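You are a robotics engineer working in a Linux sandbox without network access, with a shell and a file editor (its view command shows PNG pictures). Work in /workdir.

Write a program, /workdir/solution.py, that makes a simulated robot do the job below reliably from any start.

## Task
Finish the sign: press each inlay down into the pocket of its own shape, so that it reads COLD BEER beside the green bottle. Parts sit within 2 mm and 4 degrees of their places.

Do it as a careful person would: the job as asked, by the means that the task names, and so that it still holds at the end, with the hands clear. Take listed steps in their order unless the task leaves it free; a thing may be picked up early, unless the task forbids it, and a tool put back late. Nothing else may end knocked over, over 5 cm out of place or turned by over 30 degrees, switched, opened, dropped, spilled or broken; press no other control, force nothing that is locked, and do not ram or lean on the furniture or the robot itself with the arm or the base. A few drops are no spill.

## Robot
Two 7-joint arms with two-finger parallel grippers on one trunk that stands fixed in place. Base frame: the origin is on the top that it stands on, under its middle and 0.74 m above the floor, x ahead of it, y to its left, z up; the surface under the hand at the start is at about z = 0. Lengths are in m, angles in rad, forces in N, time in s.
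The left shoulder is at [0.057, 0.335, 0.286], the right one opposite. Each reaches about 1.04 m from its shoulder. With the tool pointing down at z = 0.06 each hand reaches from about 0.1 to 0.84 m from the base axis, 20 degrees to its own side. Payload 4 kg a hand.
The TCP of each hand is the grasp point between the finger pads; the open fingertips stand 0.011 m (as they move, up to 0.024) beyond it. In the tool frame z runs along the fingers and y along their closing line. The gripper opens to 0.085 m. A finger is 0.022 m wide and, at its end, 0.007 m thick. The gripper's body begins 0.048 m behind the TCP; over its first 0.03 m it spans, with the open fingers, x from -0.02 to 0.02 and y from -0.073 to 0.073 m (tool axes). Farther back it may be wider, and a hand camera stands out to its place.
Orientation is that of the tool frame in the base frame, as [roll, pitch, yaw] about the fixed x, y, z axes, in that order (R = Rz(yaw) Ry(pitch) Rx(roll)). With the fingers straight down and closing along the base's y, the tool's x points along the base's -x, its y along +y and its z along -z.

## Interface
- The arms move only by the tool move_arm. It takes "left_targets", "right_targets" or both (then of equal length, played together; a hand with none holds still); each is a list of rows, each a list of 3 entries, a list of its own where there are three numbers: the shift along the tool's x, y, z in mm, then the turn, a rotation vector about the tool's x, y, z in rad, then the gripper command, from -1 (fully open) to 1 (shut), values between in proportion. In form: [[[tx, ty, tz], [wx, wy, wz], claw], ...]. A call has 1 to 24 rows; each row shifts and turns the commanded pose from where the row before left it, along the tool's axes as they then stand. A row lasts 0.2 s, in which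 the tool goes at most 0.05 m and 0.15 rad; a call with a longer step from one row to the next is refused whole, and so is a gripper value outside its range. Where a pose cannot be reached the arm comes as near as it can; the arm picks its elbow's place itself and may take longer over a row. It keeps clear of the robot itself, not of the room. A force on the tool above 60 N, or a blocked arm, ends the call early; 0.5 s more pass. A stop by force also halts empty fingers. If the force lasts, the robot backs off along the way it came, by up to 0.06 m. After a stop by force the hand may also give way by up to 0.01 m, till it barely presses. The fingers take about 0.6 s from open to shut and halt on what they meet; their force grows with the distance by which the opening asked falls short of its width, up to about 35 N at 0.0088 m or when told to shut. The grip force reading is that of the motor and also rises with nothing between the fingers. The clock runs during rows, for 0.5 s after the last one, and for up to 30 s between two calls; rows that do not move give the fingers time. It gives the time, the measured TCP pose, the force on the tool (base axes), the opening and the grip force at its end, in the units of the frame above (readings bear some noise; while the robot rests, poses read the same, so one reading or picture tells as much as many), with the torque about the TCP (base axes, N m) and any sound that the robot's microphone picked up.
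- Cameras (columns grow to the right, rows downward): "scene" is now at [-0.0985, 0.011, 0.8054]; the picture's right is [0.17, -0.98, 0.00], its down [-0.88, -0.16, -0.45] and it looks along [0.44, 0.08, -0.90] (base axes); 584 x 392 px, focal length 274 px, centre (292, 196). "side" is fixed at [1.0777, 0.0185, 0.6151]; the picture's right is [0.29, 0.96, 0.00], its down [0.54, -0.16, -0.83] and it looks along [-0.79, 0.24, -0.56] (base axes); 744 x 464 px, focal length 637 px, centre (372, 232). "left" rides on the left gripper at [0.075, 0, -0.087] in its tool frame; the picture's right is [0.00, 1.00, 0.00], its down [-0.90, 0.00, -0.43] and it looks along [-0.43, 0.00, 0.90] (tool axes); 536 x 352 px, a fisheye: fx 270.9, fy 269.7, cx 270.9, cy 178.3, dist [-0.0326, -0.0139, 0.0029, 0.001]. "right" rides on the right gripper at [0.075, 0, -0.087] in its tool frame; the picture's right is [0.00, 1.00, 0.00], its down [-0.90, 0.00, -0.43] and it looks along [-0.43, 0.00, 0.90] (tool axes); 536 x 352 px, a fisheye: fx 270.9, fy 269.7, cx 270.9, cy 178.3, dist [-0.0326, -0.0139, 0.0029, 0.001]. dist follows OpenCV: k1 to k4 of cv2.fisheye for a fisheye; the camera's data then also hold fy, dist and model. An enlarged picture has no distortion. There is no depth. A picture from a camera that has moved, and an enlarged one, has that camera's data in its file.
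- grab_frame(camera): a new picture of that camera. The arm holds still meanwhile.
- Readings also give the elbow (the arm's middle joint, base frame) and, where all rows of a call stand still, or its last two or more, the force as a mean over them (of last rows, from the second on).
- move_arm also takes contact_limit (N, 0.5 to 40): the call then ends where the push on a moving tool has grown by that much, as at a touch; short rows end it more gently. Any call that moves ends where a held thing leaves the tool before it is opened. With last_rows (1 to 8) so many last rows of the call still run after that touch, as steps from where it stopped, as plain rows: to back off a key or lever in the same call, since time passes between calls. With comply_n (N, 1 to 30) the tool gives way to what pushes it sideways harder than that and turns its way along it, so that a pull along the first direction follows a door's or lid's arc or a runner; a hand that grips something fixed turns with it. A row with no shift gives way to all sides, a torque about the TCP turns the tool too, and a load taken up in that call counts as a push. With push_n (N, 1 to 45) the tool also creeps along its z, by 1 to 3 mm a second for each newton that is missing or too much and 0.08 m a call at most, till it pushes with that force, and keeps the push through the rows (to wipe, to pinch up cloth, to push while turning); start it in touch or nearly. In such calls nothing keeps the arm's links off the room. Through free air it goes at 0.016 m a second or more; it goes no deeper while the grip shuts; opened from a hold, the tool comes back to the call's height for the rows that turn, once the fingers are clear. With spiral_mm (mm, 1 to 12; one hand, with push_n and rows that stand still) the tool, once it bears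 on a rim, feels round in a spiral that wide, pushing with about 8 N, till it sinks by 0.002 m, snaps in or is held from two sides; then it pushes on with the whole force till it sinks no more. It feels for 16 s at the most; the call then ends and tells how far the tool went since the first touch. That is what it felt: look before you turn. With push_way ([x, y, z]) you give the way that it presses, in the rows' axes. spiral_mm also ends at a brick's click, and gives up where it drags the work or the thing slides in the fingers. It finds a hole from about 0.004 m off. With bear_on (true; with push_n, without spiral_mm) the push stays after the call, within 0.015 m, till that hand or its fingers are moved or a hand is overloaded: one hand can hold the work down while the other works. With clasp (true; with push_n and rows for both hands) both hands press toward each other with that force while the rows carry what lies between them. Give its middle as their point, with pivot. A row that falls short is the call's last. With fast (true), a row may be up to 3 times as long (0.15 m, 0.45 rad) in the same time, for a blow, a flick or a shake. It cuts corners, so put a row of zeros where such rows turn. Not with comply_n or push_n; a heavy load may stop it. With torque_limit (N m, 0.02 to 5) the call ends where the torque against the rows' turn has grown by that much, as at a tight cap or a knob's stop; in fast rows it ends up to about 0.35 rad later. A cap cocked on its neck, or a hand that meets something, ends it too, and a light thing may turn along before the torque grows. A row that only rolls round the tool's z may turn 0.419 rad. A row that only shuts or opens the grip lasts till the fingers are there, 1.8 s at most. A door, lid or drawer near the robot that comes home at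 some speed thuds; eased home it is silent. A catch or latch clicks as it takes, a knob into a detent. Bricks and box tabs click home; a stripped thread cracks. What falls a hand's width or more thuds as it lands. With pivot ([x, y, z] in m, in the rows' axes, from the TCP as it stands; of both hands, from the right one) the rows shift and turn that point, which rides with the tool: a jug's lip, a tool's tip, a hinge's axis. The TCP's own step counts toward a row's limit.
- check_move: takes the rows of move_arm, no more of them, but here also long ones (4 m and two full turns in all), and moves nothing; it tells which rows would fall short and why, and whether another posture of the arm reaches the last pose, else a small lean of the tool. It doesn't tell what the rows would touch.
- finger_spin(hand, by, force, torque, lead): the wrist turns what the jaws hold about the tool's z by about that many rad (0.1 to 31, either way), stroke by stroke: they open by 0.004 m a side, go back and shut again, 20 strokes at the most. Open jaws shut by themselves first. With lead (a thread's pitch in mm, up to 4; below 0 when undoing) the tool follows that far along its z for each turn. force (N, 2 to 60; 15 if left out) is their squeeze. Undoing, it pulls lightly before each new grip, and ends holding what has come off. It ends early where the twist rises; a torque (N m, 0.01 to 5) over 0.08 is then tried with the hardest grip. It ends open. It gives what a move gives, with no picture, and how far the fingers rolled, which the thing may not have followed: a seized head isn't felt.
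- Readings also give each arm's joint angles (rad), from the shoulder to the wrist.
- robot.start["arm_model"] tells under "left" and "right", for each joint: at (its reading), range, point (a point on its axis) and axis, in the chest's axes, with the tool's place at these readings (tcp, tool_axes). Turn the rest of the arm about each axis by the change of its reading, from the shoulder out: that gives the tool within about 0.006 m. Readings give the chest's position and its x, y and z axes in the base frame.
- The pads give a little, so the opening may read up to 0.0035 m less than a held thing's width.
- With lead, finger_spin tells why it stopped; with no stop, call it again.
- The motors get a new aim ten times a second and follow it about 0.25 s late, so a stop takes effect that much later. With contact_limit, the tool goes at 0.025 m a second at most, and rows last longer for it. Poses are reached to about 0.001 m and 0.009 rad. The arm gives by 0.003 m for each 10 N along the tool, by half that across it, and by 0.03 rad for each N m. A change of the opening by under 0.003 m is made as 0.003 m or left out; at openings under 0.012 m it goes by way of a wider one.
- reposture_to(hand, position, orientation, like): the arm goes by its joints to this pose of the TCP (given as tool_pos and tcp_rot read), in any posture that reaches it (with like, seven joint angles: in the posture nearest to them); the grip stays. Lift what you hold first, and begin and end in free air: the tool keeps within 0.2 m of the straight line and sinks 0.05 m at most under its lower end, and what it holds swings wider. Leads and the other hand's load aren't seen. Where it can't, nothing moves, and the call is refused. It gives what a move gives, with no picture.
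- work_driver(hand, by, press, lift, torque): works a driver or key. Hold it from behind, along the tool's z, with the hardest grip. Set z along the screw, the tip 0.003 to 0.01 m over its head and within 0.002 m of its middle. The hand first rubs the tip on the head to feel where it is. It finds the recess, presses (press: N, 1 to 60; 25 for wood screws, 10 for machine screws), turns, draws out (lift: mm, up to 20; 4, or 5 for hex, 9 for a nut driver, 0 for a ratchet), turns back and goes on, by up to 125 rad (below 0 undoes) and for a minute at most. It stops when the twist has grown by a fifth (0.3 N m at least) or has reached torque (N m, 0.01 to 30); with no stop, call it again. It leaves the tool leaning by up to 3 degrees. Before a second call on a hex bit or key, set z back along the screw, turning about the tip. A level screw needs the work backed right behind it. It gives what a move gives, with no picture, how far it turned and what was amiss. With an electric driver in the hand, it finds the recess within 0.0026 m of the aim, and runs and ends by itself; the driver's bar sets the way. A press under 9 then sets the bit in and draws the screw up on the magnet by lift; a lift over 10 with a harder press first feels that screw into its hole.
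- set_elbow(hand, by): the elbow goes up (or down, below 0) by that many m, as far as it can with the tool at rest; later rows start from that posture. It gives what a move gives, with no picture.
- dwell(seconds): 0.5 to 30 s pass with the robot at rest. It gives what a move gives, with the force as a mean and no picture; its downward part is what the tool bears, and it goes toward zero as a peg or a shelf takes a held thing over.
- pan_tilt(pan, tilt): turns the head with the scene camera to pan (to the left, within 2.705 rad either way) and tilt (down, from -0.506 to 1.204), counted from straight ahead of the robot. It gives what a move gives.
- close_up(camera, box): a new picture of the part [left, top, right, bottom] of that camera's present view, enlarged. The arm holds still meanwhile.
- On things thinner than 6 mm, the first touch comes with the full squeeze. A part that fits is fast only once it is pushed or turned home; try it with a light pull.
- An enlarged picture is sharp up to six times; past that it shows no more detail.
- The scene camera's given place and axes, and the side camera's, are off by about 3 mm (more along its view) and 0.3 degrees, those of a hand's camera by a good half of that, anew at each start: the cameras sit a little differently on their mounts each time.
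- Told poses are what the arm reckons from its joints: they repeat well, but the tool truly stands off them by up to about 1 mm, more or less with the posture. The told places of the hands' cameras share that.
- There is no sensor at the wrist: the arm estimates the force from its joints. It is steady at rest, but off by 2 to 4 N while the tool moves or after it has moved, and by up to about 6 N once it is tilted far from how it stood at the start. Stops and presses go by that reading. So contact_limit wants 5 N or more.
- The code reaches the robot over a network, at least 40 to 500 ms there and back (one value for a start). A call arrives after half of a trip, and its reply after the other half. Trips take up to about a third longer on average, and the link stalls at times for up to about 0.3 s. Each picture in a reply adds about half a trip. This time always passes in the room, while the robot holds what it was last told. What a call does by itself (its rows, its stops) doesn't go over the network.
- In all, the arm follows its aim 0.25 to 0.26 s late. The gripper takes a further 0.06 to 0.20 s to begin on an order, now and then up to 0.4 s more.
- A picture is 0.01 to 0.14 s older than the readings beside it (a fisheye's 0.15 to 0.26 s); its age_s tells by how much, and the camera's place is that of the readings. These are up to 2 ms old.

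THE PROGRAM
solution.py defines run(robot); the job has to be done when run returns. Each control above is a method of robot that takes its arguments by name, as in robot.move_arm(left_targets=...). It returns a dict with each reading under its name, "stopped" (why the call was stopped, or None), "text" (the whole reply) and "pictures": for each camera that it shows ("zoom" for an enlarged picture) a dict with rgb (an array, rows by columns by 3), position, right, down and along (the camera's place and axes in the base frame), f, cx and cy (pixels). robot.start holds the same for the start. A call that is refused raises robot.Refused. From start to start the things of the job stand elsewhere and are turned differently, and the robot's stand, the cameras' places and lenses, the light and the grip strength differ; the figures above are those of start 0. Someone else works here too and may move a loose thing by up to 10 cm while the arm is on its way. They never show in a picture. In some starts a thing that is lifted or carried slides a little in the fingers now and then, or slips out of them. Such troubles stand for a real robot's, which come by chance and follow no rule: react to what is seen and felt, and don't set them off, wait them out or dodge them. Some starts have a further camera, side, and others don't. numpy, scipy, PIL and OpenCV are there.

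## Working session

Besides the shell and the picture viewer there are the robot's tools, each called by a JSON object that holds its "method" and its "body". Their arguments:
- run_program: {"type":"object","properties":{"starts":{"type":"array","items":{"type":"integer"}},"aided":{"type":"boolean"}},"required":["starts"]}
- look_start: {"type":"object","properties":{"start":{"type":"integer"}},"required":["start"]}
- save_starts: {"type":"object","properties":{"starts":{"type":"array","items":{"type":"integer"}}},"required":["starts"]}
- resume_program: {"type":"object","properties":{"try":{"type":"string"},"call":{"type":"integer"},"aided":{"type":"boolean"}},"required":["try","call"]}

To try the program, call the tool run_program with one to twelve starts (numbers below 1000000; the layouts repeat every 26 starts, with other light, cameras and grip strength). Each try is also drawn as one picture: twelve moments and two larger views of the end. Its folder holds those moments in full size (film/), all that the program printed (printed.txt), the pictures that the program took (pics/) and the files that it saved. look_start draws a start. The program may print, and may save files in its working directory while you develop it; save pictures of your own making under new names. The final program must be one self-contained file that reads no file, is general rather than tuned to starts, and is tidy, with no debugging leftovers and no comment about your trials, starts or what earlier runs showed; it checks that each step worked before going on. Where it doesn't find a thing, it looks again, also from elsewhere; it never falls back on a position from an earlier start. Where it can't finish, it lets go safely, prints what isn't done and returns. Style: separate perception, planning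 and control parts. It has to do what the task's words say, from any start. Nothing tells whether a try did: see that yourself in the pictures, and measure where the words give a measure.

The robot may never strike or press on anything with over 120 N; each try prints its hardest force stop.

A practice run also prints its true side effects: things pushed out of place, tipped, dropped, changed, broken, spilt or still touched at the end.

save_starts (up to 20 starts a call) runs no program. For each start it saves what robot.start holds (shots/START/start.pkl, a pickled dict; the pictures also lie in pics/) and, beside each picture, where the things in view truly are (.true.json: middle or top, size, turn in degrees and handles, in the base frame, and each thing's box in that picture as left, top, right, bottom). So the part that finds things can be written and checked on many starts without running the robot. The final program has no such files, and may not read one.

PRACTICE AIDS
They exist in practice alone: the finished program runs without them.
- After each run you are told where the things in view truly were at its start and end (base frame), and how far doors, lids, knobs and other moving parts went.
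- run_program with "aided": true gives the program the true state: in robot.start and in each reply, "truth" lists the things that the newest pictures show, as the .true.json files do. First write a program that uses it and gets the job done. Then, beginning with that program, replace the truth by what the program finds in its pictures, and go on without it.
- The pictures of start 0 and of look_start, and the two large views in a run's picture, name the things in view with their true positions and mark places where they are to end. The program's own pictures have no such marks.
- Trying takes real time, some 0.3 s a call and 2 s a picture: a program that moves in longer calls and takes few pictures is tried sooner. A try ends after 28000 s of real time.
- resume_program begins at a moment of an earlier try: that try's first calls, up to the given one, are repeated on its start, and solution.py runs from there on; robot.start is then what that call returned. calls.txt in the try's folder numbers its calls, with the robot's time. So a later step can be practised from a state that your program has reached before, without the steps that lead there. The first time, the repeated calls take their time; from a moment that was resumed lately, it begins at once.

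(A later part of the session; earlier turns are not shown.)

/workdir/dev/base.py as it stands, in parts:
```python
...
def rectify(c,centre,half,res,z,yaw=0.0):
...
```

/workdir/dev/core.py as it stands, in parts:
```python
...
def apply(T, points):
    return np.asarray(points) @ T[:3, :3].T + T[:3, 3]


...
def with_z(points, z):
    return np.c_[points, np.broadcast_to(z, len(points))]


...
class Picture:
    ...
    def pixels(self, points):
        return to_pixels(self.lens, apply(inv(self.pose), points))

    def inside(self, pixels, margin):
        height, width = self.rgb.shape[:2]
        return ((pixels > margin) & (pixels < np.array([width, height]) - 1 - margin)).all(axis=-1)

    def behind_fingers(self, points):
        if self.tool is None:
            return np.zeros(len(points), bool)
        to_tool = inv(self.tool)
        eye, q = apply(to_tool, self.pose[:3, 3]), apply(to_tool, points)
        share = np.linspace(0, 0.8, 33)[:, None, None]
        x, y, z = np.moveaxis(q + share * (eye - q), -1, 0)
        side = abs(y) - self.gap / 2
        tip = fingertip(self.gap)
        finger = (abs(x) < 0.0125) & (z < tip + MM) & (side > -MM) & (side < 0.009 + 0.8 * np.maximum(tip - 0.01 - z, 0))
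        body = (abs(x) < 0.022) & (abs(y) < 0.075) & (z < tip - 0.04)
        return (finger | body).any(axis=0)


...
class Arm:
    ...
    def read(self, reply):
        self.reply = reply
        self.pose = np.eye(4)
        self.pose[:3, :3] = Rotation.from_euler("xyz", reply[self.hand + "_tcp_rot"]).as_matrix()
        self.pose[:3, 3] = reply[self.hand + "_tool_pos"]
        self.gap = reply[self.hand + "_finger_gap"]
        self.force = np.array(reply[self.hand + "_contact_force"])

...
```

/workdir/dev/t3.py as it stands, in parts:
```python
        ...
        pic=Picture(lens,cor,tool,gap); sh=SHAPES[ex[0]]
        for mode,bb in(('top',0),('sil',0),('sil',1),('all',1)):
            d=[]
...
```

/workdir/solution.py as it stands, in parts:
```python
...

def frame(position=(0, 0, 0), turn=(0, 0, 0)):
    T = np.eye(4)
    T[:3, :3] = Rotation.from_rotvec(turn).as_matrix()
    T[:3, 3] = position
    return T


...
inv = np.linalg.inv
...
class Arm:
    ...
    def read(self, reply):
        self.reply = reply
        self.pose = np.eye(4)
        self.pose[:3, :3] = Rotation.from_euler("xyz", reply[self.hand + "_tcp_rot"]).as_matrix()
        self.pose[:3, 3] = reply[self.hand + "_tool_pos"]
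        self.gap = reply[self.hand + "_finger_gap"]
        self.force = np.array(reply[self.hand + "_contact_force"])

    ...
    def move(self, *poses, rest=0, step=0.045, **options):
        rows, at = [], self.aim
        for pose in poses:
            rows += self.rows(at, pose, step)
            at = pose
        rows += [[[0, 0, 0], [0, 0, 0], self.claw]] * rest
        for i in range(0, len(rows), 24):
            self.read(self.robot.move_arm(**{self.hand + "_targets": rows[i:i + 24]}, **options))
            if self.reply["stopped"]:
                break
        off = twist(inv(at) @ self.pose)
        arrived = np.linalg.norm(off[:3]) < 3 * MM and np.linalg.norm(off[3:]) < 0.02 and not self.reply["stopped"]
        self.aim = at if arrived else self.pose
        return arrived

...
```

View /workdir/m1.png

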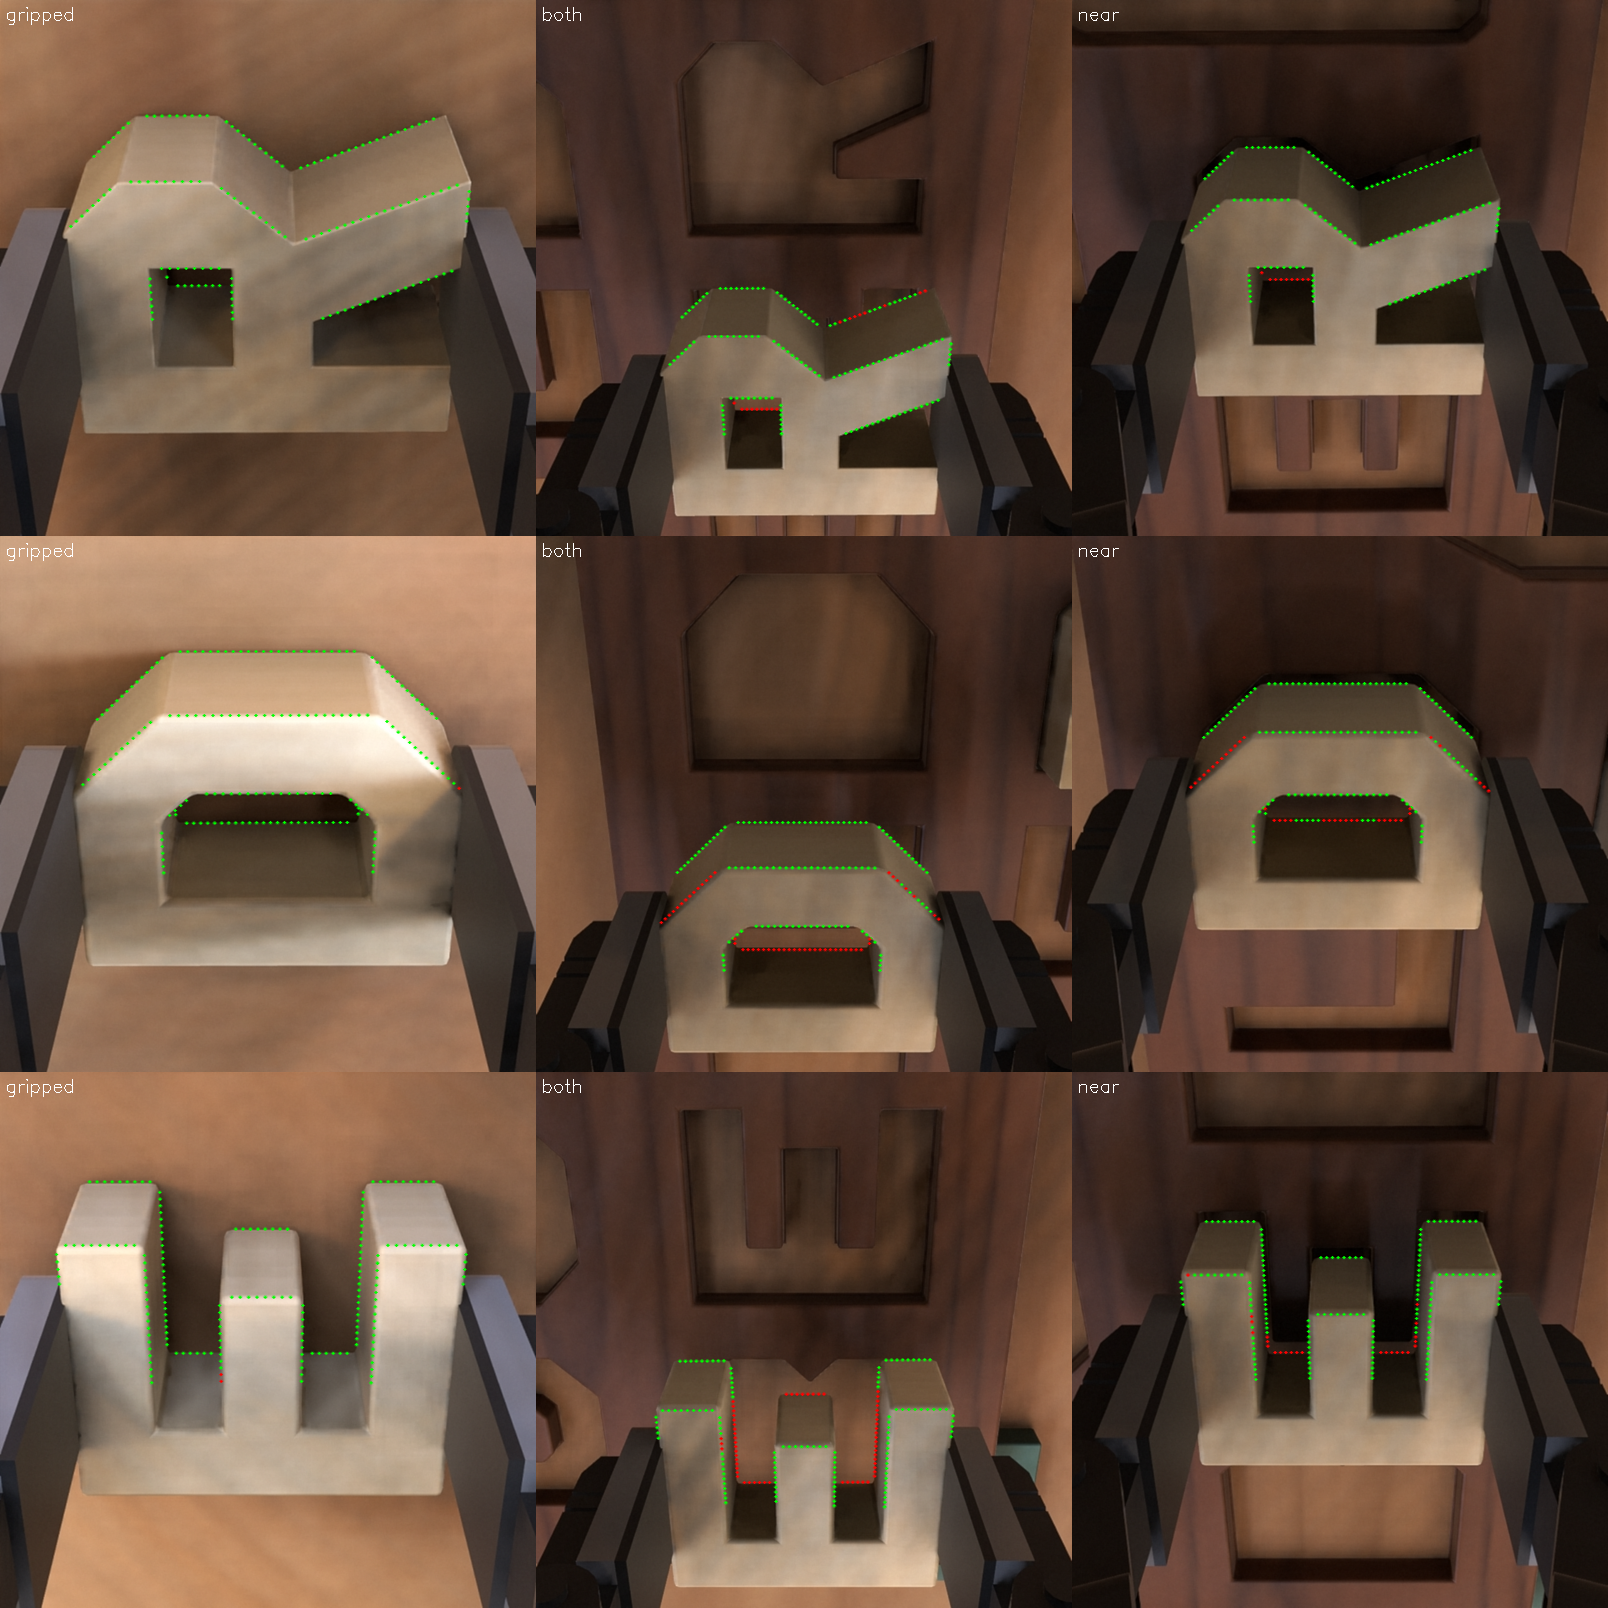

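```bash
cd /workdir; python3 - <<'E'
s=open('dev/core.py').read()
s=s.replace("body = (abs(x) < 0.022) & (abs(y) < 0.075) & (z < tip - 0.04)","body = (abs(x) < 0.022) & (abs(y) < 0.075) & (z < np.where(side > -0.002, tip - 0.045, -0.046))")
open('dev/core.py','w').write(s)
E
sed -i "s/(('top',0),('sil',0),('sil',1),('all',1))/(('top',0),('sil',1),('all',1))/" dev/t3.py; python3 dev/t3.py
cat > dev/t4.py <<'E'
import sys,pickle; sys.path.insert(0,'dev')
from core import *
L=pickle.load(open('runs/005_start0/log.pkl','rb'))
S=pickle.load(open('shots/0/start.pkl','rb'))
class R: start=S
a=Arm(R,'right')
items=[(S['pictures']['right'],a.pose,0.085,np.eye(4))]+[(L[i][1],L[i][2],L[i][3],L[i][4]) for i in (0,5,8,18,20)]
ims=[]
for lens,tool,gap,cor in items:
    pic=Picture(lens,cor,tool,gap)
    g=np.stack(np.meshgrid(np.arange(-.2,.2,.003),np.arange(-.2,.2,.003)),-1).reshape(-1,2)
    P=apply(tool,with_z(g,0.06)); h=pic.behind_fingers(P); q=pic.pixels(P)
    im=np.zeros((536,536,3),np.uint8); im[:lens['rgb'].shape[0]]=lens['rgb'][:,:,::-1]
    for p in q[h&pic.inside(q,0)]: cv2.circle(im,tuple(np.int32(p)),1,(0,255,0),-1)
    ims.append(im)
cv2.imwrite('m2.png',np.vstack([np.hstack(ims[:3]),np.hstack(ims[3:])]))
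E
python3 dev/t4.py
```

```text
loos R top 0 foot in tool [30.26 -0.98 79.98] tilt [ 0.08 -2.7 ] z 17.92 1.0 222 0.014
loos R sil 1 foot in tool [30.1 -1.  80.1] tilt [1.54 5.35] z 17.80 1.0 209 0.017
loos R all 1 foot in tool [30.11 -0.99 80.1 ] tilt [0.19 3.8 ] z 17.80 1.0 286 0.017
grip R top 0 foot in tool [-0.1  -0.16 29.63] tilt [0.88 1.26] z 18.17 1.0 187 0.017
grip R sil 1 foot in tool [-0.67 -0.2  30.23] tilt [4.44 6.4 ] z 17.57 1.0 160 0.013
grip R all 1 foot in tool [-0.61 -0.16 30.14] tilt [0.05 8.14] z 17.66 1.0 244 0.028
both R top 0 foot in tool [-0.58 -0.04 29.55] tilt [-7.03 -5.4 ] z 58.85 1.0 187 0.039
both R sil 1 foot in tool [-0.85 -0.07 29.84] tilt [-4.15  0.83] z 58.56 0.89 143 0.013
both R all 1 foot in tool [-0.75 -0.06 29.72] tilt [-6.08 -3.51] z 58.68 0.94 228 0.035
near R top 0 foot in tool [-0.73 -0.16 29.7 ] tilt [-5.86 -5.96] z 38.90 1.0 187 0.041
near R sil 1 foot in tool [-0.96 -0.16 29.95] tilt [-4.33 -0.13] z 38.65 0.94 151 0.018
near R all 1 foot in tool [-0.89 -0.17 29.86] tilt [-5.39 -4.01] z 38.74 0.96 235 0.036
loos D top 0 foot in tool [31.38 -0.81 80.89] tilt [ 5.07 -1.15] z 17.72 0.98 212 0.022
loos D sil 1 foot in tool [31.18 -0.78 81.08] tilt [1.94 7.11] z 17.53 0.99 183 0.032
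loos D all 1 foot in tool [31.18 -0.79 81.07] tilt [3.1  7.01] z 17.54 1.0 251 0.023
grip D top 0 foot in tool [-0.23 -0.31 30.73] tilt [8.05 2.13] z 17.87 0.85 145 0.041
grip D sil 1 foot in tool [-1.32 -0.09 31.89] tilt [ 3.89 13.57] z 16.71 0.89 140 0.01
grip D all 1 foot in tool [-1.24 -0.1  31.8 ] tilt [ 2.54 18.65] z 16.80 0.88 221 0.06
both D top 0 foot in tool [-1.1   0.14 30.85] tilt [-0.48 -7.34] z 58.44 0.66 114 0.037
both D sil 1 foot in tool [-1.25  0.16 31.  ] tilt [ 5.24 -5.81] z 58.28 0.83 128 0.029
both D all 1 foot in tool [-1.23  0.17 30.98] tilt [-0.26 -6.45] z 58.30 0.67 168 0.046
near D top 0 foot in tool [-0.72 -0.09 30.7 ] tilt [ 0.08 -2.99] z 38.30 0.68 118 0.033
near D sil 1 foot in tool [-1.02 -0.08 31.03] tilt [ 4.64 -0.14] z 37.96 0.83 130 0.014
near D all 1 foot in tool [-1.   -0.08 31.  ] tilt [ 1.62 -0.21] z 38.00 0.65 163 0.033
loos E top 0 foot in tool [29.07  0.94 80.17] tilt [-4.1  -3.15] z 17.73 1.0 244 0.022
loos E sil 1 foot in tool [28.8   0.9  80.15] tilt [-0.97 21.14] z 17.75 1.0 242 0.041
loos E all 1 foot in tool [28.87  0.91 80.24] tilt [-2.54  5.77] z 17.66 1.0 332 0.045
grip E top 0 foot in tool [-0.09 -0.36 29.78] tilt [-4.    3.56] z 17.82 0.97 183 0.025
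grip E sil 1 foot in tool [-0.68 -0.31 30.41] tilt [ -4.4 -18.4] z 17.19 0.93 172 0.028
grip E all 1 foot in tool [ 0.05 -0.43 29.64] tilt [-0.8   1.54] z 17.96 0.84 234 0.037
both E top 0 foot in tool [-0.53 -0.11 29.7 ] tilt [ 3.53 -9.29] z 58.81 0.95 180 0.038
both E sil 1 foot in tool [-0.61 -0.14 29.78] tilt [ 6.33 -0.6 ] z 58.73 0.69 129 0.011
both E all 1 foot in tool [-0.45 -0.12 29.61] tilt [  4.12 -10.31] z 58.90 0.75 209 0.036
near E top 0 foot in tool [-0.32 -0.11 29.8 ] tilt [ 1.41 -5.55] z 37.41 0.94 179 0.031
near E sil 1 foot in tool [-0.39 -0.1  29.85] tilt [ 2.99 -6.44] z 37.36 0.9 169 0.04
near E all 1 foot in tool [-0.4  -0.1  29.86] tilt [ 1.13 -6.08] z 37.35 0.89 247 0.042
```

View /workdir/m2.png

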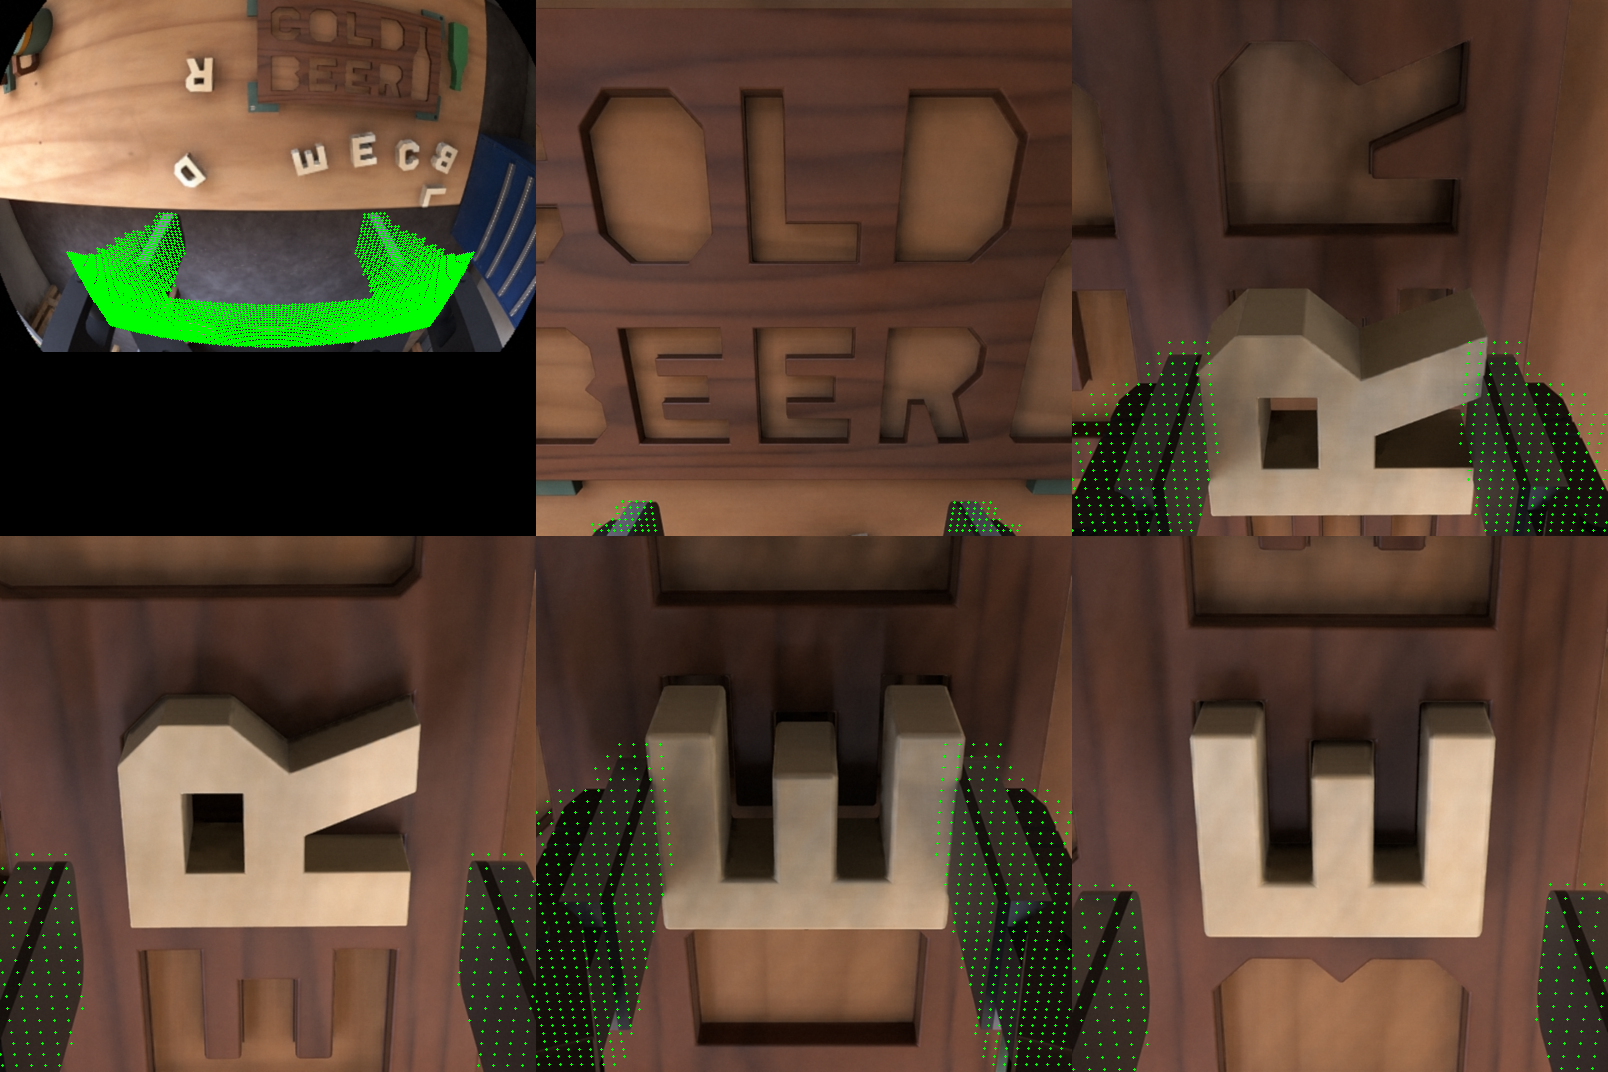

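```bash
cd /workdir; cat > dev/t5.py <<'E'
import sys,pickle,json,glob; sys.path.insert(0,'dev')
from base import rectify
import numpy as np, cv2
L=pickle.load(open('runs/007_start8/log.pkl','rb'))
t=L['tiles'][2]
a=rectify(L['tiles'][2],(0.364,-0.012+0.002),0.07,0.00025,0.0)
b=rectify(L['tiles'][0],(0.206,-0.012+0.002),0.07,0.00025,0.0)
S=pickle.load(open('shots/0/start.pkl','rb'))
c=cv2.resize(S['pictures']['side']['rgb'][150:300,250:520],None,fx=1120/270,fy=1120/270,interpolation=cv2.INTER_CUBIC)
M=np.hstack([a,b]).copy()
for k in range(0,1120,40): cv2.line(M,(k,0),(k,8),(255,255,255)); cv2.line(M,(0,k),(8,k),(255,255,255))
cv2.imwrite('m2.png',np.vstack([M[:,:1120],c])[:,:,::-1])
E
python3 dev/t5.py
```

```text
(no output)
```

View /workdir/m2.png

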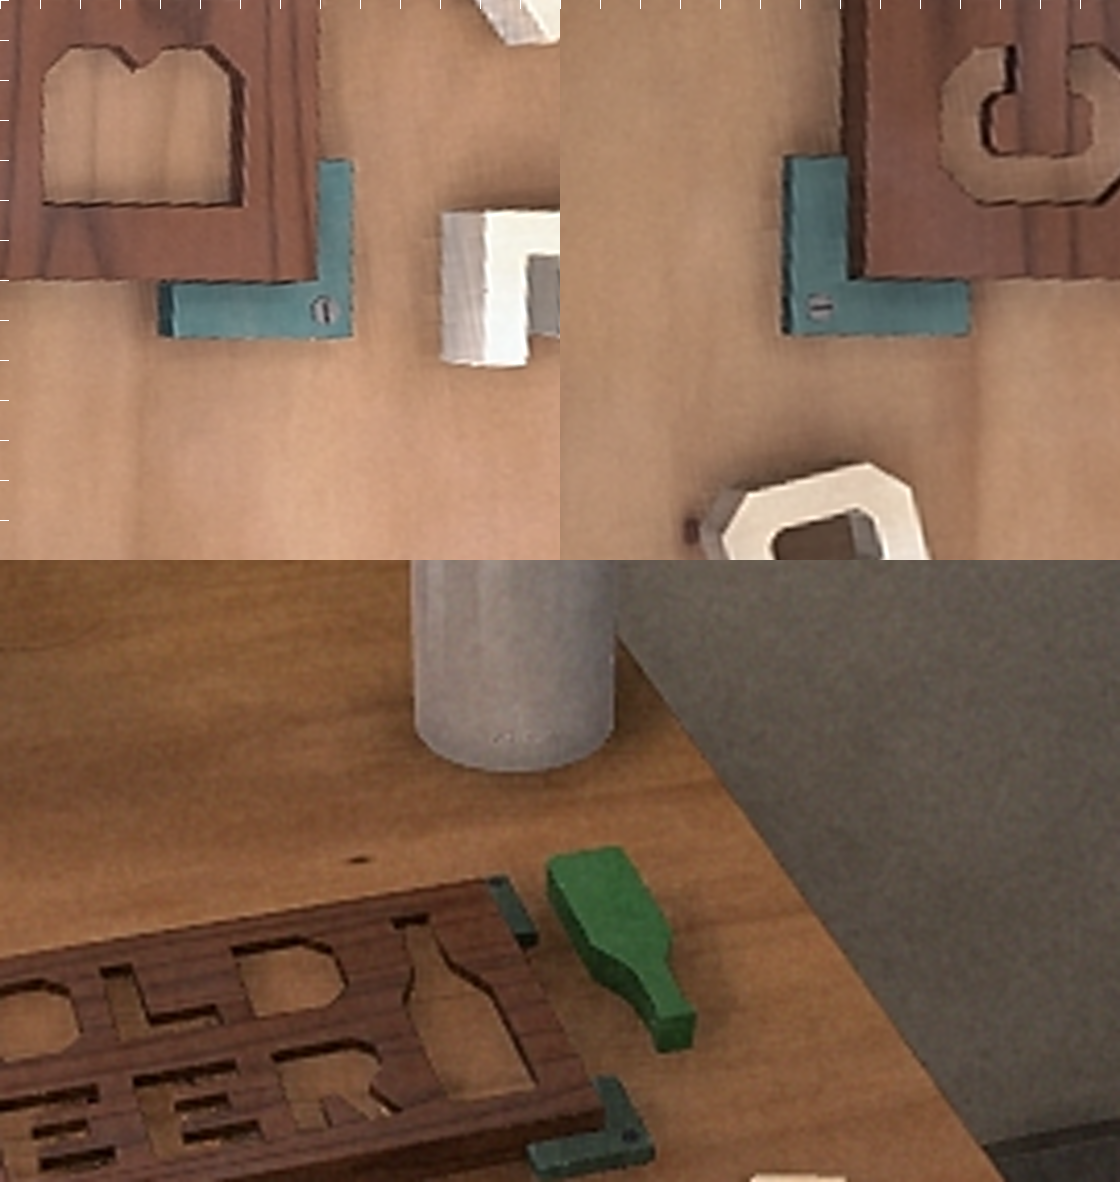

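View /workdir/start0/pics/000_side.png

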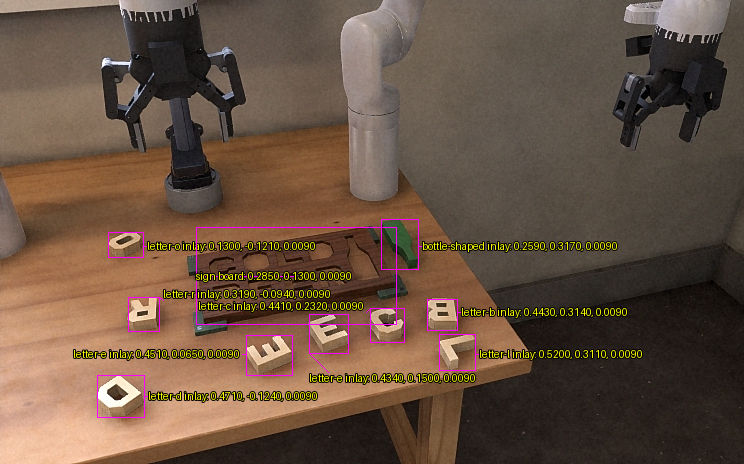

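```bash
mkdir -p /workdir/dev/src; cd /workdir; cat > dev/main.py <<'E'
"""Finishes the COLD BEER sign: finds each inlay, carries it over and presses it into its pocket.

Poses are 4 x 4 matrices in the base frame, lengths are in m and angles in rad. The frame of an
inlay, of a pocket and of the board lies in the middle of its top face, with y up the lettering.
"""
from collections import Counter, namedtuple
from itertools import product

import cv2
import numpy as np
from numpy.linalg import inv, norm
from scipy import fft
from scipy.ndimage import map_coordinates
from scipy.optimize import least_squares
from scipy.spatial.transform import Rotation

MM = 0.001


class Setback(Exception):
    """A step did not have the result that it should have."""


# ======================================== Geometry ========================================

def frame(position=(0, 0, 0), turn=(0, 0, 0)):
    pose = np.eye(4)
    pose[:3, :3] = Rotation.from_rotvec(turn).as_matrix()
    pose[:3, 3] = position
    return pose


def flat(x=0.0, y=0.0, z=0.0, yaw=0.0):
    cos, sin = np.cos(yaw), np.sin(yaw)
    return np.array([[cos, -sin, 0, x], [sin, cos, 0, y], [0, 0, 1, z], [0, 0, 0, 1]])


def raised(pose, height):
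    return flat(z=height) @ pose


def apply(pose, points):
    return np.asarray(points) @ pose[:3, :3].T + pose[:3, 3]


def twist(pose):
    return np.r_[pose[:3, 3], Rotation.from_matrix(pose[:3, :3]).as_rotvec()]


def near(pose, other, distance, angle):
    offset = twist(inv(pose) @ other)
    return norm(offset[:3]) < distance and norm(offset[3:]) < angle


def yaw_of(pose):
    return np.arctan2(pose[1, 0] - pose[0, 1], pose[0, 0] + pose[1, 1])


def tilt_of(pose):
    return np.arccos(min(pose[2, 2], 1.0))


def with_z(points, z):
    return np.c_[points, np.broadcast_to(z, len(points))]


def square(centre, half):
    return np.array([centre[:3] + np.array([x, y, 0]) * half for x, y in product((-1, 0, 1), repeat=2)])


def sample_rings(rings):
    """Points 1 mm apart on closed polygons, without the corners, and their outward normals."""
    points, normals = [], []
    for ring in rings:
        for a, b in zip(ring, np.roll(ring, -1, axis=0)):
            length = norm(b - a)
            along = (b - a) / length
            count = max(0, int(length / MM - 1.4))
            points += [(a + b) / 2 + (i - (count - 1) / 2) * MM * along for i in range(count)]
            normals += [(along[1], -along[0])] * count
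    return np.array(points), np.array(normals)


# ======================================== The parts ========================================

THICKNESS = 18 * MM
SEATED_TOP = 12 * MM
POCKET_FLOOR = 5 * MM
LEAD_IN = 0.5 * MM

# Outer ring first, then the holes; in mm from the lower left corner.
OUTLINES = {
    "C": [[(9, 0), (29, 0), (38, 9), (38, 17), (27, 17), (27, 14), (24, 11), (14, 11), (11, 14), (11, 34),
           (14, 37), (24, 37), (27, 34), (27, 31), (38, 31), (38, 39), (29, 48), (9, 48), (0, 39), (0, 9)]],
    "O": [[(9, 0), (29, 0), (38, 9), (38, 39), (29, 48), (9, 48), (0, 39), (0, 9)],
          [(14, 11), (11, 14), (11, 34), (14, 37), (24, 37), (27, 34), (27, 14), (24, 11)]],
    "L": [[(0, 0), (38, 0), (38, 12), (12, 12), (12, 48), (0, 48)]],
    "D": [[(0, 0), (27, 0), (38, 11), (38, 37), (27, 48), (0, 48)],
          [(11, 11), (11, 37), (23, 37), (27, 33), (27, 15), (23, 11)]],
    "B": [[(0, 0), (31, 0), (38, 7), (38, 18), (32, 24), (38, 30), (38, 41), (31, 48), (0, 48)],
          [(11, 10), (11, 19), (26, 19), (26, 10)], [(11, 29), (11, 38), (26, 38), (26, 29)]],
    "E": [[(0, 0), (38, 0), (38, 10.5), (11, 10.5), (11, 19), (31, 19), (31, 29), (11, 29), (11, 37.5),
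           (38, 37.5), (38, 48), (0, 48)]],
    "R": [[(0, 0), (11, 0), (11, 18), (18, 18), (26, 0), (38, 0), (29.5, 20.5), (38, 30), (38, 41), (31, 48),
           (0, 48)], [(11, 28), (11, 38), (26, 38), (26, 28)]],
    "bottle": [[(3, 0), (31, 0), (34, 3), (34, 67), (23.5, 86), (23, 112), (24.5, 113), (24.5, 120),
                (9.5, 120), (9.5, 113), (11, 112), (10.5, 86), (0, 67), (0, 3)]],
}
BEVELLED = ("C", "O", "L", "D", "E")

# Where flat sides face each other, best first: middle (x, y), closing axis and width, in mm.
HOLDS = {
    "C": [(19, 24, "y", 48), (19, 24, "x", 38)],
    "O": [(19, 24, "y", 48), (19, 24, "x", 38)],
    "L": [(8, 24, "y", 48), (19, 8, "x", 38), (6, 28, "x", 12)],
    "D": [(16, 24, "y", 48), (19, 24, "x", 38)],
    "B": [(17, 24, "y", 48), (19, 24, "x", 38)],
    "E": [(19, 24, "y", 48), (19, 8, "x", 38), (19, 40, "x", 38)],
    "R": [(19, 24, "y", 48), (19, 33, "x", 38)],
    "bottle": [(17, 52, "x", 34), (17, 22, "x", 34), (17, 99, "x", 12.5)],
}


class Shape:
    """A flat part: an outline, THICKNESS deep."""
    CELL = 0.25 * MM

    def __init__(self, name, outline):
        self.name = name
        self.half = np.max(outline[0], axis=0) * MM / 2
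        rings = [np.array(ring) * MM - self.half for ring in outline]
        self.points, self.normals = sample_rings(rings)
        self.rim_points, self.rim_normals = sample_rings(rings[:1])
        self.bevel = 0.5 * MM if name in BEVELLED else 0.0
        self.green = name == "bottle"
        self.tint = np.float32([-1, 1, 0] if self.green else [0, 0.4, 0.6])
        self.origin = -self.half - 30 * MM
        mask = np.zeros(np.int32(-2 * self.origin[::-1] / self.CELL) + 1, np.uint8)
        cv2.fillPoly(mask, [np.int32(np.round((ring - self.origin) / self.CELL * 16)) for ring in rings], 1, shift=4)
        outside, inside = (cv2.distanceTransform(part, cv2.DIST_L2, 5) for part in (1 - mask, mask))
        self.field = (outside - inside) * self.CELL
        self.face = with_z(np.argwhere(self.field[::8, ::8].T < -1.5 * MM) * 8 * self.CELL + self.origin, 0)

    def distance(self, points):
        """Signed distance from the outline, seen from above."""
        cell = (points[..., :2] - self.origin) / self.CELL
        return map_coordinates(self.field, [cell[..., 1], cell[..., 0]], order=1, mode="nearest")

    def box(self, margin=0.0):
        return np.vstack([square([0, 0, z], np.r_[self.half + margin, 0]) for z in (0, -THICKNESS)])

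    def hides(self, eye, points, margin):
        share = (np.linspace(-THICKNESS, 0, 7)[:, None] - points[:, 2]) / (eye[2] - points[:, 2])
        on_ray = points + share[..., None] * (eye - points)
        return ((self.distance(on_ray) < margin) & (share > 0)).any(axis=0)

    def edges(self, eye):
        """The outline of the top face where it shows from the eye, which is part way round a bevel."""
        facing = np.sum((eye[:2] - self.points) * self.normals, axis=1) / eye[2]
        angle = np.arctan(np.where(facing > 0, 1.0, -facing))
        inset, drop = self.bevel * (1 - np.cos(angle)), self.bevel * (1 - np.sin(angle))
        return with_z(self.points - self.normals * inset[:, None], -drop), with_z(self.normals, 0)

    def pocket_edges(self, eye):
        """Where the light floor of this shape's pocket ends: at a wall's foot, or behind the near rim."""
        facing = np.sum((self.rim_points - eye[:2]) * self.rim_normals, axis=1) / eye[2]
        foot, rim = facing > 0, facing < -0.2
        points = self.rim_points + self.rim_normals * np.where(foot, -0.07 * MM, LEAD_IN)[:, None]
        points = with_z(points, np.where(foot, -POCKET_FLOOR, -0.2 * MM))
        return points[foot | rim], with_z(self.rim_normals, 0)[foot | rim]


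Part = namedtuple("Part", "shape pose")

SHAPES = {name: Shape(name, outline) for name, outline in OUTLINES.items()}
BOARD = Shape("board", [[(0, 0), (284, 0), (284, 158), (0, 158)]])
BRACKET = Shape("bracket", [[(0, 0), (46, 0), (46, 46), (0, 46)]])
BRACKETS = [Part(BRACKET, flat(x * MM, y * MM, -10 * MM)) for x, y in product((-134, 134), (-71, 71))]
POCKETS = [Part(SHAPES[name], flat(x * MM, y * MM)) for name, x, y in [
    ("C", -104, 36), ("O", -52, 36), ("L", 0, 36), ("D", 52, 36),
    ("B", -104, -36), ("E", -52, -36), ("E", 0, -36), ("R", 52, -36), ("bottle", 106, 0)]]
POCKET_TINT = np.float32([0, 1, 0])


class World:
    """What is known of the board and the inlays."""

    def __init__(self):
        self.board = None
        self.loose = []
        self.filled = set()

    def pocket(self, index):
        return self.board @ POCKETS[index].pose

    def seat(self, index):
        return raised(self.pocket(index), SEATED_TOP)

    def open_pockets(self):
        return [index for index in range(len(POCKETS)) if index not in self.filled]

    def seated(self):
        return [Part(POCKETS[index].shape, self.seat(index)) for index in self.filled]

    def fixed(self):
        brackets = [Part(shape, self.board @ pose) for shape, pose in BRACKETS]
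        return [Part(BOARD, self.board)] + brackets + self.seated()

    def missing(self):
        """Shapes that have more open pockets than known loose inlays."""
        wanted = Counter(POCKETS[index].shape for index in self.open_pockets())
        return list(wanted - Counter(inlay.shape for inlay in self.loose))

    def forget(self, place, radius=20 * MM):
        self.loose = [inlay for inlay in self.loose if norm(inlay.pose[:2, 3] - place[:2, 3]) > radius]

    def note(self, inlay):
        self.forget(inlay.pose)
        self.loose.append(inlay)


# ======================================== The hand ========================================

FINGERS_DOWN = np.diag([-1.0, 1.0, -1.0, 1.0])
WRIST = flat(z=-0.3095)
CAMERA_MOUNT = frame((0.075, 0, -0.087), (0, -0.4451, 0)) @ flat(yaw=np.pi / 2)
FULL_GAP = 85 * MM
PAD_HALF_WIDTH = 11 * MM
FINGER_THICKNESS = 7.5 * MM


def fingertip(gap):
    """How far the fingertips stand beyond the TCP; they swing on links as they shut."""
    link, pivot = 57.15 * MM, 5 * MM
    return 11 * MM + np.sqrt(link ** 2 - (gap / 2 - pivot) ** 2) - np.sqrt(link ** 2 - (FULL_GAP / 2 - pivot) ** 2)


# ======================================== Perception ========================================

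Fit = namedtuple("Fit", "pose support")


def camera_pose(data):
    pose = frame(data["position"])
    pose[:3, :3] = Rotation.from_matrix(np.c_[data["right"], data["down"], data["along"]]).as_matrix()
    return pose


class View:
    """What a camera at a pose can see; a hand's camera has the fingers in its way."""

    def __init__(self, lens, pose, tool=None, gap=0.0):
        self.lens, self.pose, self.tool, self.gap = lens, pose, tool, gap
        self.eye = pose[:3, 3]
        self.size = np.array(lens["rgb"].shape[1::-1])

    def pixels(self, points):
        lens = self.lens
        x, y, z = np.moveaxis(apply(inv(self.pose), points), -1, 0)
        if lens.get("model") == "fisheye":
            radius = np.maximum(np.hypot(x, y), 1e-9)
            angle = np.arctan2(radius, z)
            scale = angle * np.polyval(np.r_[lens["dist"][::-1], 1], angle ** 2) / radius
        else:
            scale = 1 / np.maximum(z, 1e-3)
        column, row = lens["cx"] + lens["f"] * x * scale, lens["cy"] + lens.get("fy", lens["f"]) * y * scale
        return np.stack([column, row], axis=-1) - 0.5

    def inside(self, pixels, margin):
        return ((pixels > margin) & (pixels < self.size - 1 - margin)).all(axis=-1)

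    def box_round(self, points):
        pixels = self.pixels(points)
        low = np.clip(np.floor(pixels.min(axis=0)), 0, self.size - 20)
        high = np.clip(np.ceil(pixels.max(axis=0)), low + 20, self.size)
        return [int(value) for value in (*low, *high)]

    def sees(self, points, blockers=(), margin=0.0):
        seen = self.inside(self.pixels(points), 4)
        for shape, pose in blockers:
            seen &= ~shape.hides(apply(inv(pose), self.eye), apply(inv(pose), points), 1.5 * MM + margin)
        return seen if self.tool is None else seen & ~self.behind_hand(points)

    def behind_hand(self, points):
        eye, points = apply(inv(self.tool), self.eye), apply(inv(self.tool), points)
        x, y, z = np.moveaxis(points + np.linspace(0, 0.8, 33)[:, None, None] * (eye - points), -1, 0)
        outward, back = abs(y) - self.gap / 2, fingertip(self.gap) - z
        thickness = 9 * MM + 0.8 * np.maximum(back - 10 * MM, 0)
        finger = (abs(x) < 12.5 * MM) & (back > -MM) & (outward > -MM) & (outward < thickness)
        body = (abs(x) < 22 * MM) & (abs(y) < 75 * MM) & np.where(outward > -2 * MM, back > 45 * MM, z < -46 * MM)
        return (finger | body).any(axis=0)

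    def at_height(self, pose, z):
        """The pose moved along the line of sight to that height."""
        ray = pose[:3, 3] - self.eye
        return flat(*(ray * (z - pose[2, 3]) / ray[2])) @ pose


class Picture(View):
    def __init__(self, data, correction, tool=None, gap=0.0):
        self.told = camera_pose(data)
        self.rgb = cv2.GaussianBlur(np.float32(data["rgb"]), (0, 0), 0.7)
        super().__init__(data, self.told @ correction, tool, gap)

    def colours(self, points):
        pixels = np.float32(self.pixels(points))[None]
        return cv2.remap(self.rgb, pixels, None, cv2.INTER_LINEAR, borderMode=cv2.BORDER_REPLICATE)[0] + 1

    def slopes(self, tint, places):
        """Which way the picture brightens at a grid of places, as complex numbers of size up to 1."""
        pixels = np.float32(self.pixels(places))
        spacing = np.median(norm(np.diff(pixels, axis=1), axis=-1))
        image = cv2.GaussianBlur(self.rgb @ tint, (0, 0), spacing / 2)
        dy, dx = np.gradient(cv2.remap(image, pixels, None, cv2.INTER_LINEAR, borderMode=cv2.BORDER_REPLICATE))
        return np.complex64((dx + 1j * dy) / np.sqrt(dx ** 2 + dy ** 2 + 16) * self.inside(pixels, 1))

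    def steps(self, tint, points, normals, reach):
        """For each edge point, the strongest bright-to-dark step within reach pixels across the edge."""
        start = self.pixels(points)
        along = self.pixels(points + np.cross([0, 0, 1], normals) * 1e-4) - start
        along /= norm(along, axis=1)[:, None]
        across = along[:, ::-1] * [1, -1]
        across *= np.sign(np.sum((self.pixels(points + normals * 1e-4) - start) * across, axis=1))[:, None]
        offsets = np.arange(-reach - 1, reach + 1.01, 0.5)
        at = start[:, None, None] + offsets[:, None, None] * across[:, None, None]
        at = at + np.arange(-2, 3)[:, None] * along[:, None, None]
        profile = map_coordinates(self.rgb @ tint, [at[..., 1], at[..., 0]], order=1, mode="nearest").mean(axis=2)
        fall = profile[:, :-2] - profile[:, 2:]
        best = np.clip(fall.argmax(axis=1), 1, fall.shape[1] - 2)
        before, peak, after = (fall[np.arange(len(points)), best + i] for i in (-1, 0, 1))
        fine = np.clip((before - after) / np.minimum(before - 2 * peak + after, -1e-9), -2, 2) / 4
        clear = (peak > 1.5) & (peak >= before) & (peak >= after)
        return start + (offsets[best + 1] + fine)[:, None] * across, across, clear


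def fit_edges(picture, edges, tint, guess, spread, reach, blockers=()):
    """Moves a model from the guess till its edges lie on those in the picture.

    spread is how far each of the six coordinates is expected to be off, reach how far an edge may be.
    The support is the share of the visible model edges that the picture bears out.
    """
    pose, prior = guess, np.diag(1 / np.array(spread, float) ** 2)
    nudges = [frame(nudge[:3], nudge[3:]) for nudge in np.eye(6) * 1e-6]
    for reach in np.geomspace(reach, 0.3 * MM, 5):
        local, normals = edges(apply(inv(pose), picture.eye))
        seen = picture.sees(apply(pose, local), blockers, reach)
        if seen.sum() < 25:
            return Fit(pose, 0.0)
        local, normals = local[seen], normals[seen] @ pose[:3, :3].T
        pixel = np.median(apply(inv(picture.pose) @ pose, local)[:, 2]) / picture.lens["f"]
        found, across, clear = picture.steps(tint, apply(pose, local), normals, max(2, np.ceil(reach / pixel)))

        def misses(trial):
            return np.sum((picture.pixels(apply(trial, local)) - found) * across, axis=1) * pixel

        for tolerance in (0.6 * reach, 0.3 * reach, 0.2 * reach):
            miss = misses(pose)
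            slope = np.array([misses(pose @ nudge) - miss for nudge in nudges]) / 1e-6
            weight = clear / (1 + (miss / max(tolerance, pixel / 2)) ** 2) ** 2 / max(0.25 * MM, reach / 2) ** 2
            pull = slope @ (weight * miss) + prior @ twist(inv(guess) @ pose)
            step = -np.linalg.solve(slope * weight @ slope.T + prior, pull)
            pose = pose @ frame(step[:3], step[3:])
    return Fit(pose, np.mean(clear & (abs(misses(pose)) < max(0.35 * MM, pixel))))


def match_outline(slopes, points, normals, cell):
    """For each place of a slope map, how well an outline that is bright inside lies there, and at what yaw."""
    points, normals = (vectors[:, 0] + 1j * vectors[:, 1] for vectors in (points / cell, normals))
    radius = int(abs(points).max()) + 1
    size = [fft.next_fast_len(length + radius) for length in slopes.shape]
    spectrum = fft.fft2(slopes, size)
    scores, yaws = np.zeros(slopes.shape), np.zeros(slopes.shape)
    for yaw in np.linspace(0, 2 * np.pi, 4 * radius, endpoint=False):
        turn = np.exp(1j * yaw)
        at = np.round(points * turn)
        stencil = np.zeros(size, np.complex64)
        np.add.at(stencil, (at.imag.astype(int), at.real.astype(int)), -normals * turn / len(points))
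        score = fft.ifft2(spectrum * fft.fft2(stencil).conj()).real[:slopes.shape[0], :slopes.shape[1]]
        yaws[score > scores] = yaw
        scores = np.maximum(scores, score)
    return scores, yaws


def grid(half, cell):
    x, y = np.meshgrid(np.arange(-half, half, cell), np.arange(-half, half, cell))
    return np.dstack([x, y, np.zeros_like(x)])


def board_edges(eye):
    parts = [(pose, *shape.pocket_edges(apply(inv(pose), eye))) for shape, pose in POCKETS]
    return np.vstack([apply(pose, points) for pose, points, _ in parts]), np.vstack([part[2] for part in parts])


def find_board(picture, centre, half, spread):
    """The dark board with its light pockets within half of the centre, or None."""
    cell = 3 * MM
    places = grid(half, cell) + centre
    points = np.vstack([BOARD.points] + [shape.rim_points + pose[:2, 3] for shape, pose in POCKETS])
    normals = np.vstack([-BOARD.normals] + [shape.rim_normals for shape, _ in POCKETS])
    scores, yaws = match_outline(picture.slopes(POCKET_TINT, places), points, normals, cell)
    peak = np.unravel_index(scores.argmax(), scores.shape)
    guesses = [flat(*places[peak], yaws[peak] + flip) for flip in (0, np.pi)]
    fits = [fit_edges(picture, board_edges, POCKET_TINT, guess, spread, 6 * MM) for guess in guesses]
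    best = max(fits, key=lambda fit: fit.support)
    return best.pose if best.support > 0.65 else None


def solve_mount(sightings):
    """The board's pose and the error of a hand camera's mount, from (picture, board pose) pairs."""
    corners = BOARD.box()[:9]

    def unpack(x):
        return flat(x[0], x[1], THICKNESS, x[2]), frame(x[3:6], x[6:])

    def misses(x):
        board, mount = unpack(x)
        seen = [apply(picture.told @ mount @ inv(picture.pose) @ pose, corners) for picture, pose in sightings]
        return np.r_[np.ravel(seen - apply(board, corners)) / MM, x[3:6] / (3 * MM), x[6:] / 0.004]

    first = sightings[0][1]
    return unpack(least_squares(misses, np.r_[first[:2, 3], yaw_of(first), np.zeros(6)], x_scale=MM).x)


def likeness(picture, shape, fit):
    """How much of the picture a fit explains by its edges and its even face; 0 for a wrong colour."""
    face = picture.colours(apply(fit.pose, shape.face))
    around = picture.colours(apply(fit.pose, with_z(shape.rim_points + shape.rim_normals * 6 * MM, 0)))
    colour = red, green, blue = np.median(face, axis=0)
    paler = blue / red > 1.22 * np.percentile(around[:, 2] / around[:, 0], 25)
    if not (green > 1.25 * red and green > 1.15 * blue if shape.green else paler and green < 1.1 * red):
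        return 0.0
    even = np.mean(norm(face - colour, axis=1) < 0.15 * norm(colour))
    return len(shape.points) * (3 * fit.support - 1) + len(shape.face) * (4 * even - 2)


def find_inlays(picture, plane, half, cell, shapes=tuple(SHAPES.values())):
    """The inlays whose top lies in a plane, within half of its origin."""
    places = grid(half, cell)
    maps = {shape: match_outline(picture.slopes(shape.tint, apply(plane, places)), shape.points, shape.normals, cell)
            for shape in shapes}
    promise = np.max([(scores - 0.72) * len(shape.points) for shape, (scores, _) in maps.items()], axis=0)
    found = []
    while promise.max() > 0:
        spot = norm(places - places[np.unravel_index(promise.argmax(), promise.shape)], axis=-1) < 5 * MM
        promise[spot] = 0
        top = max(scores[spot].max() for scores, _ in maps.values())
        readings = []
        for (shape, (scores, yaws)), flip in product(maps.items(), (0, np.pi)):
            best = scores[spot].argmax()
            if scores[spot][best] > top - 0.12:
                guess = plane @ flat(*places[spot][best], yaws[spot][best] + flip)
                spread = [5 * MM, 5 * MM, 2 * MM, 0.01, 0.01, 0.1]
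                fit = fit_edges(picture, shape.edges, shape.tint, guess, spread, 3 * MM)
                readings.append((likeness(picture, shape, fit), Part(shape, fit.pose)))
        merit, inlay = max(readings, key=lambda reading: reading[0])
        if merit > 0:
            found.append(inlay)
            promise[inlay.shape.distance(apply(inv(inlay.pose) @ plane, places)) < 14 * MM] = 0
    return found


def fit_inlay(picture, shape, guess, spread, alternatives=()):
    """The inlay's pose near the guess, else near one of the alternatives; None if the picture doesn't show it."""
    best = fit_edges(picture, shape.edges, shape.tint, guess, spread, 3 * MM)
    for other in alternatives:
        if best.support < 0.85:
            fit = fit_edges(picture, shape.edges, shape.tint, other, spread, 4 * MM)
            best = fit if fit.support > best.support + 0.05 else best
    return best.pose if best.support > 0.6 else None


def measure_loose(picture, inlay):
    """The full pose of an inlay that may lie on something or lean against it."""
    guess = inlay.pose
    leans = [frame(turn=(0.25 * np.cos(way), 0.25 * np.sin(way), 0)) for way in np.arange(6) * np.pi / 3]
    others = [picture.at_height(guess, guess[2, 3] + dz) @ lean
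              for lean, dz in product([np.eye(4)] + leans, (9 * MM, -9 * MM))]
    pose = fit_inlay(picture, inlay.shape, guess, [5 * MM, 5 * MM, 10 * MM, 0.1, 0.1, 0.1], others)
    if pose is not None and tilt_of(pose) < 0.05:
        pose = flat(*pose[:3, 3], yaw_of(pose))
    return pose


def measure_held(picture, shape, expected):
    """The pose of the inlay in the tool frame; between the pads it can slide and swing."""
    slides = [frame((x * MM, 0, z * MM), (0, swing, 0)) @ expected
              for x, z, swing in product((0, -6, 6), (0, 5), (0, -0.2, 0.2))]
    spread = [3 * MM, 3 * MM, 3 * MM, 0.03, 0.03, 0.03]
    pose = fit_inlay(picture, shape, picture.tool @ expected, spread, [picture.tool @ slide for slide in slides[1:]])
    return None if pose is None else inv(picture.tool) @ pose


def measure_pocket(picture, shape, guess, blockers):
    spread = [2 * MM, 2 * MM, MM, 0.003, 0.003, 0.005]
    fit = fit_edges(picture, shape.pocket_edges, POCKET_TINT, guess, spread, 3 * MM, blockers)
    return fit.pose if fit.support > 0.6 else None


def resting(view, inlay, world):
    """An inlay that was seen from afar, put at the height of what lies under it."""
    for shape, pose in world.seated() + [Part(BOARD, world.board)]:
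        on_top = view.at_height(inlay.pose, pose[2, 3] + THICKNESS)
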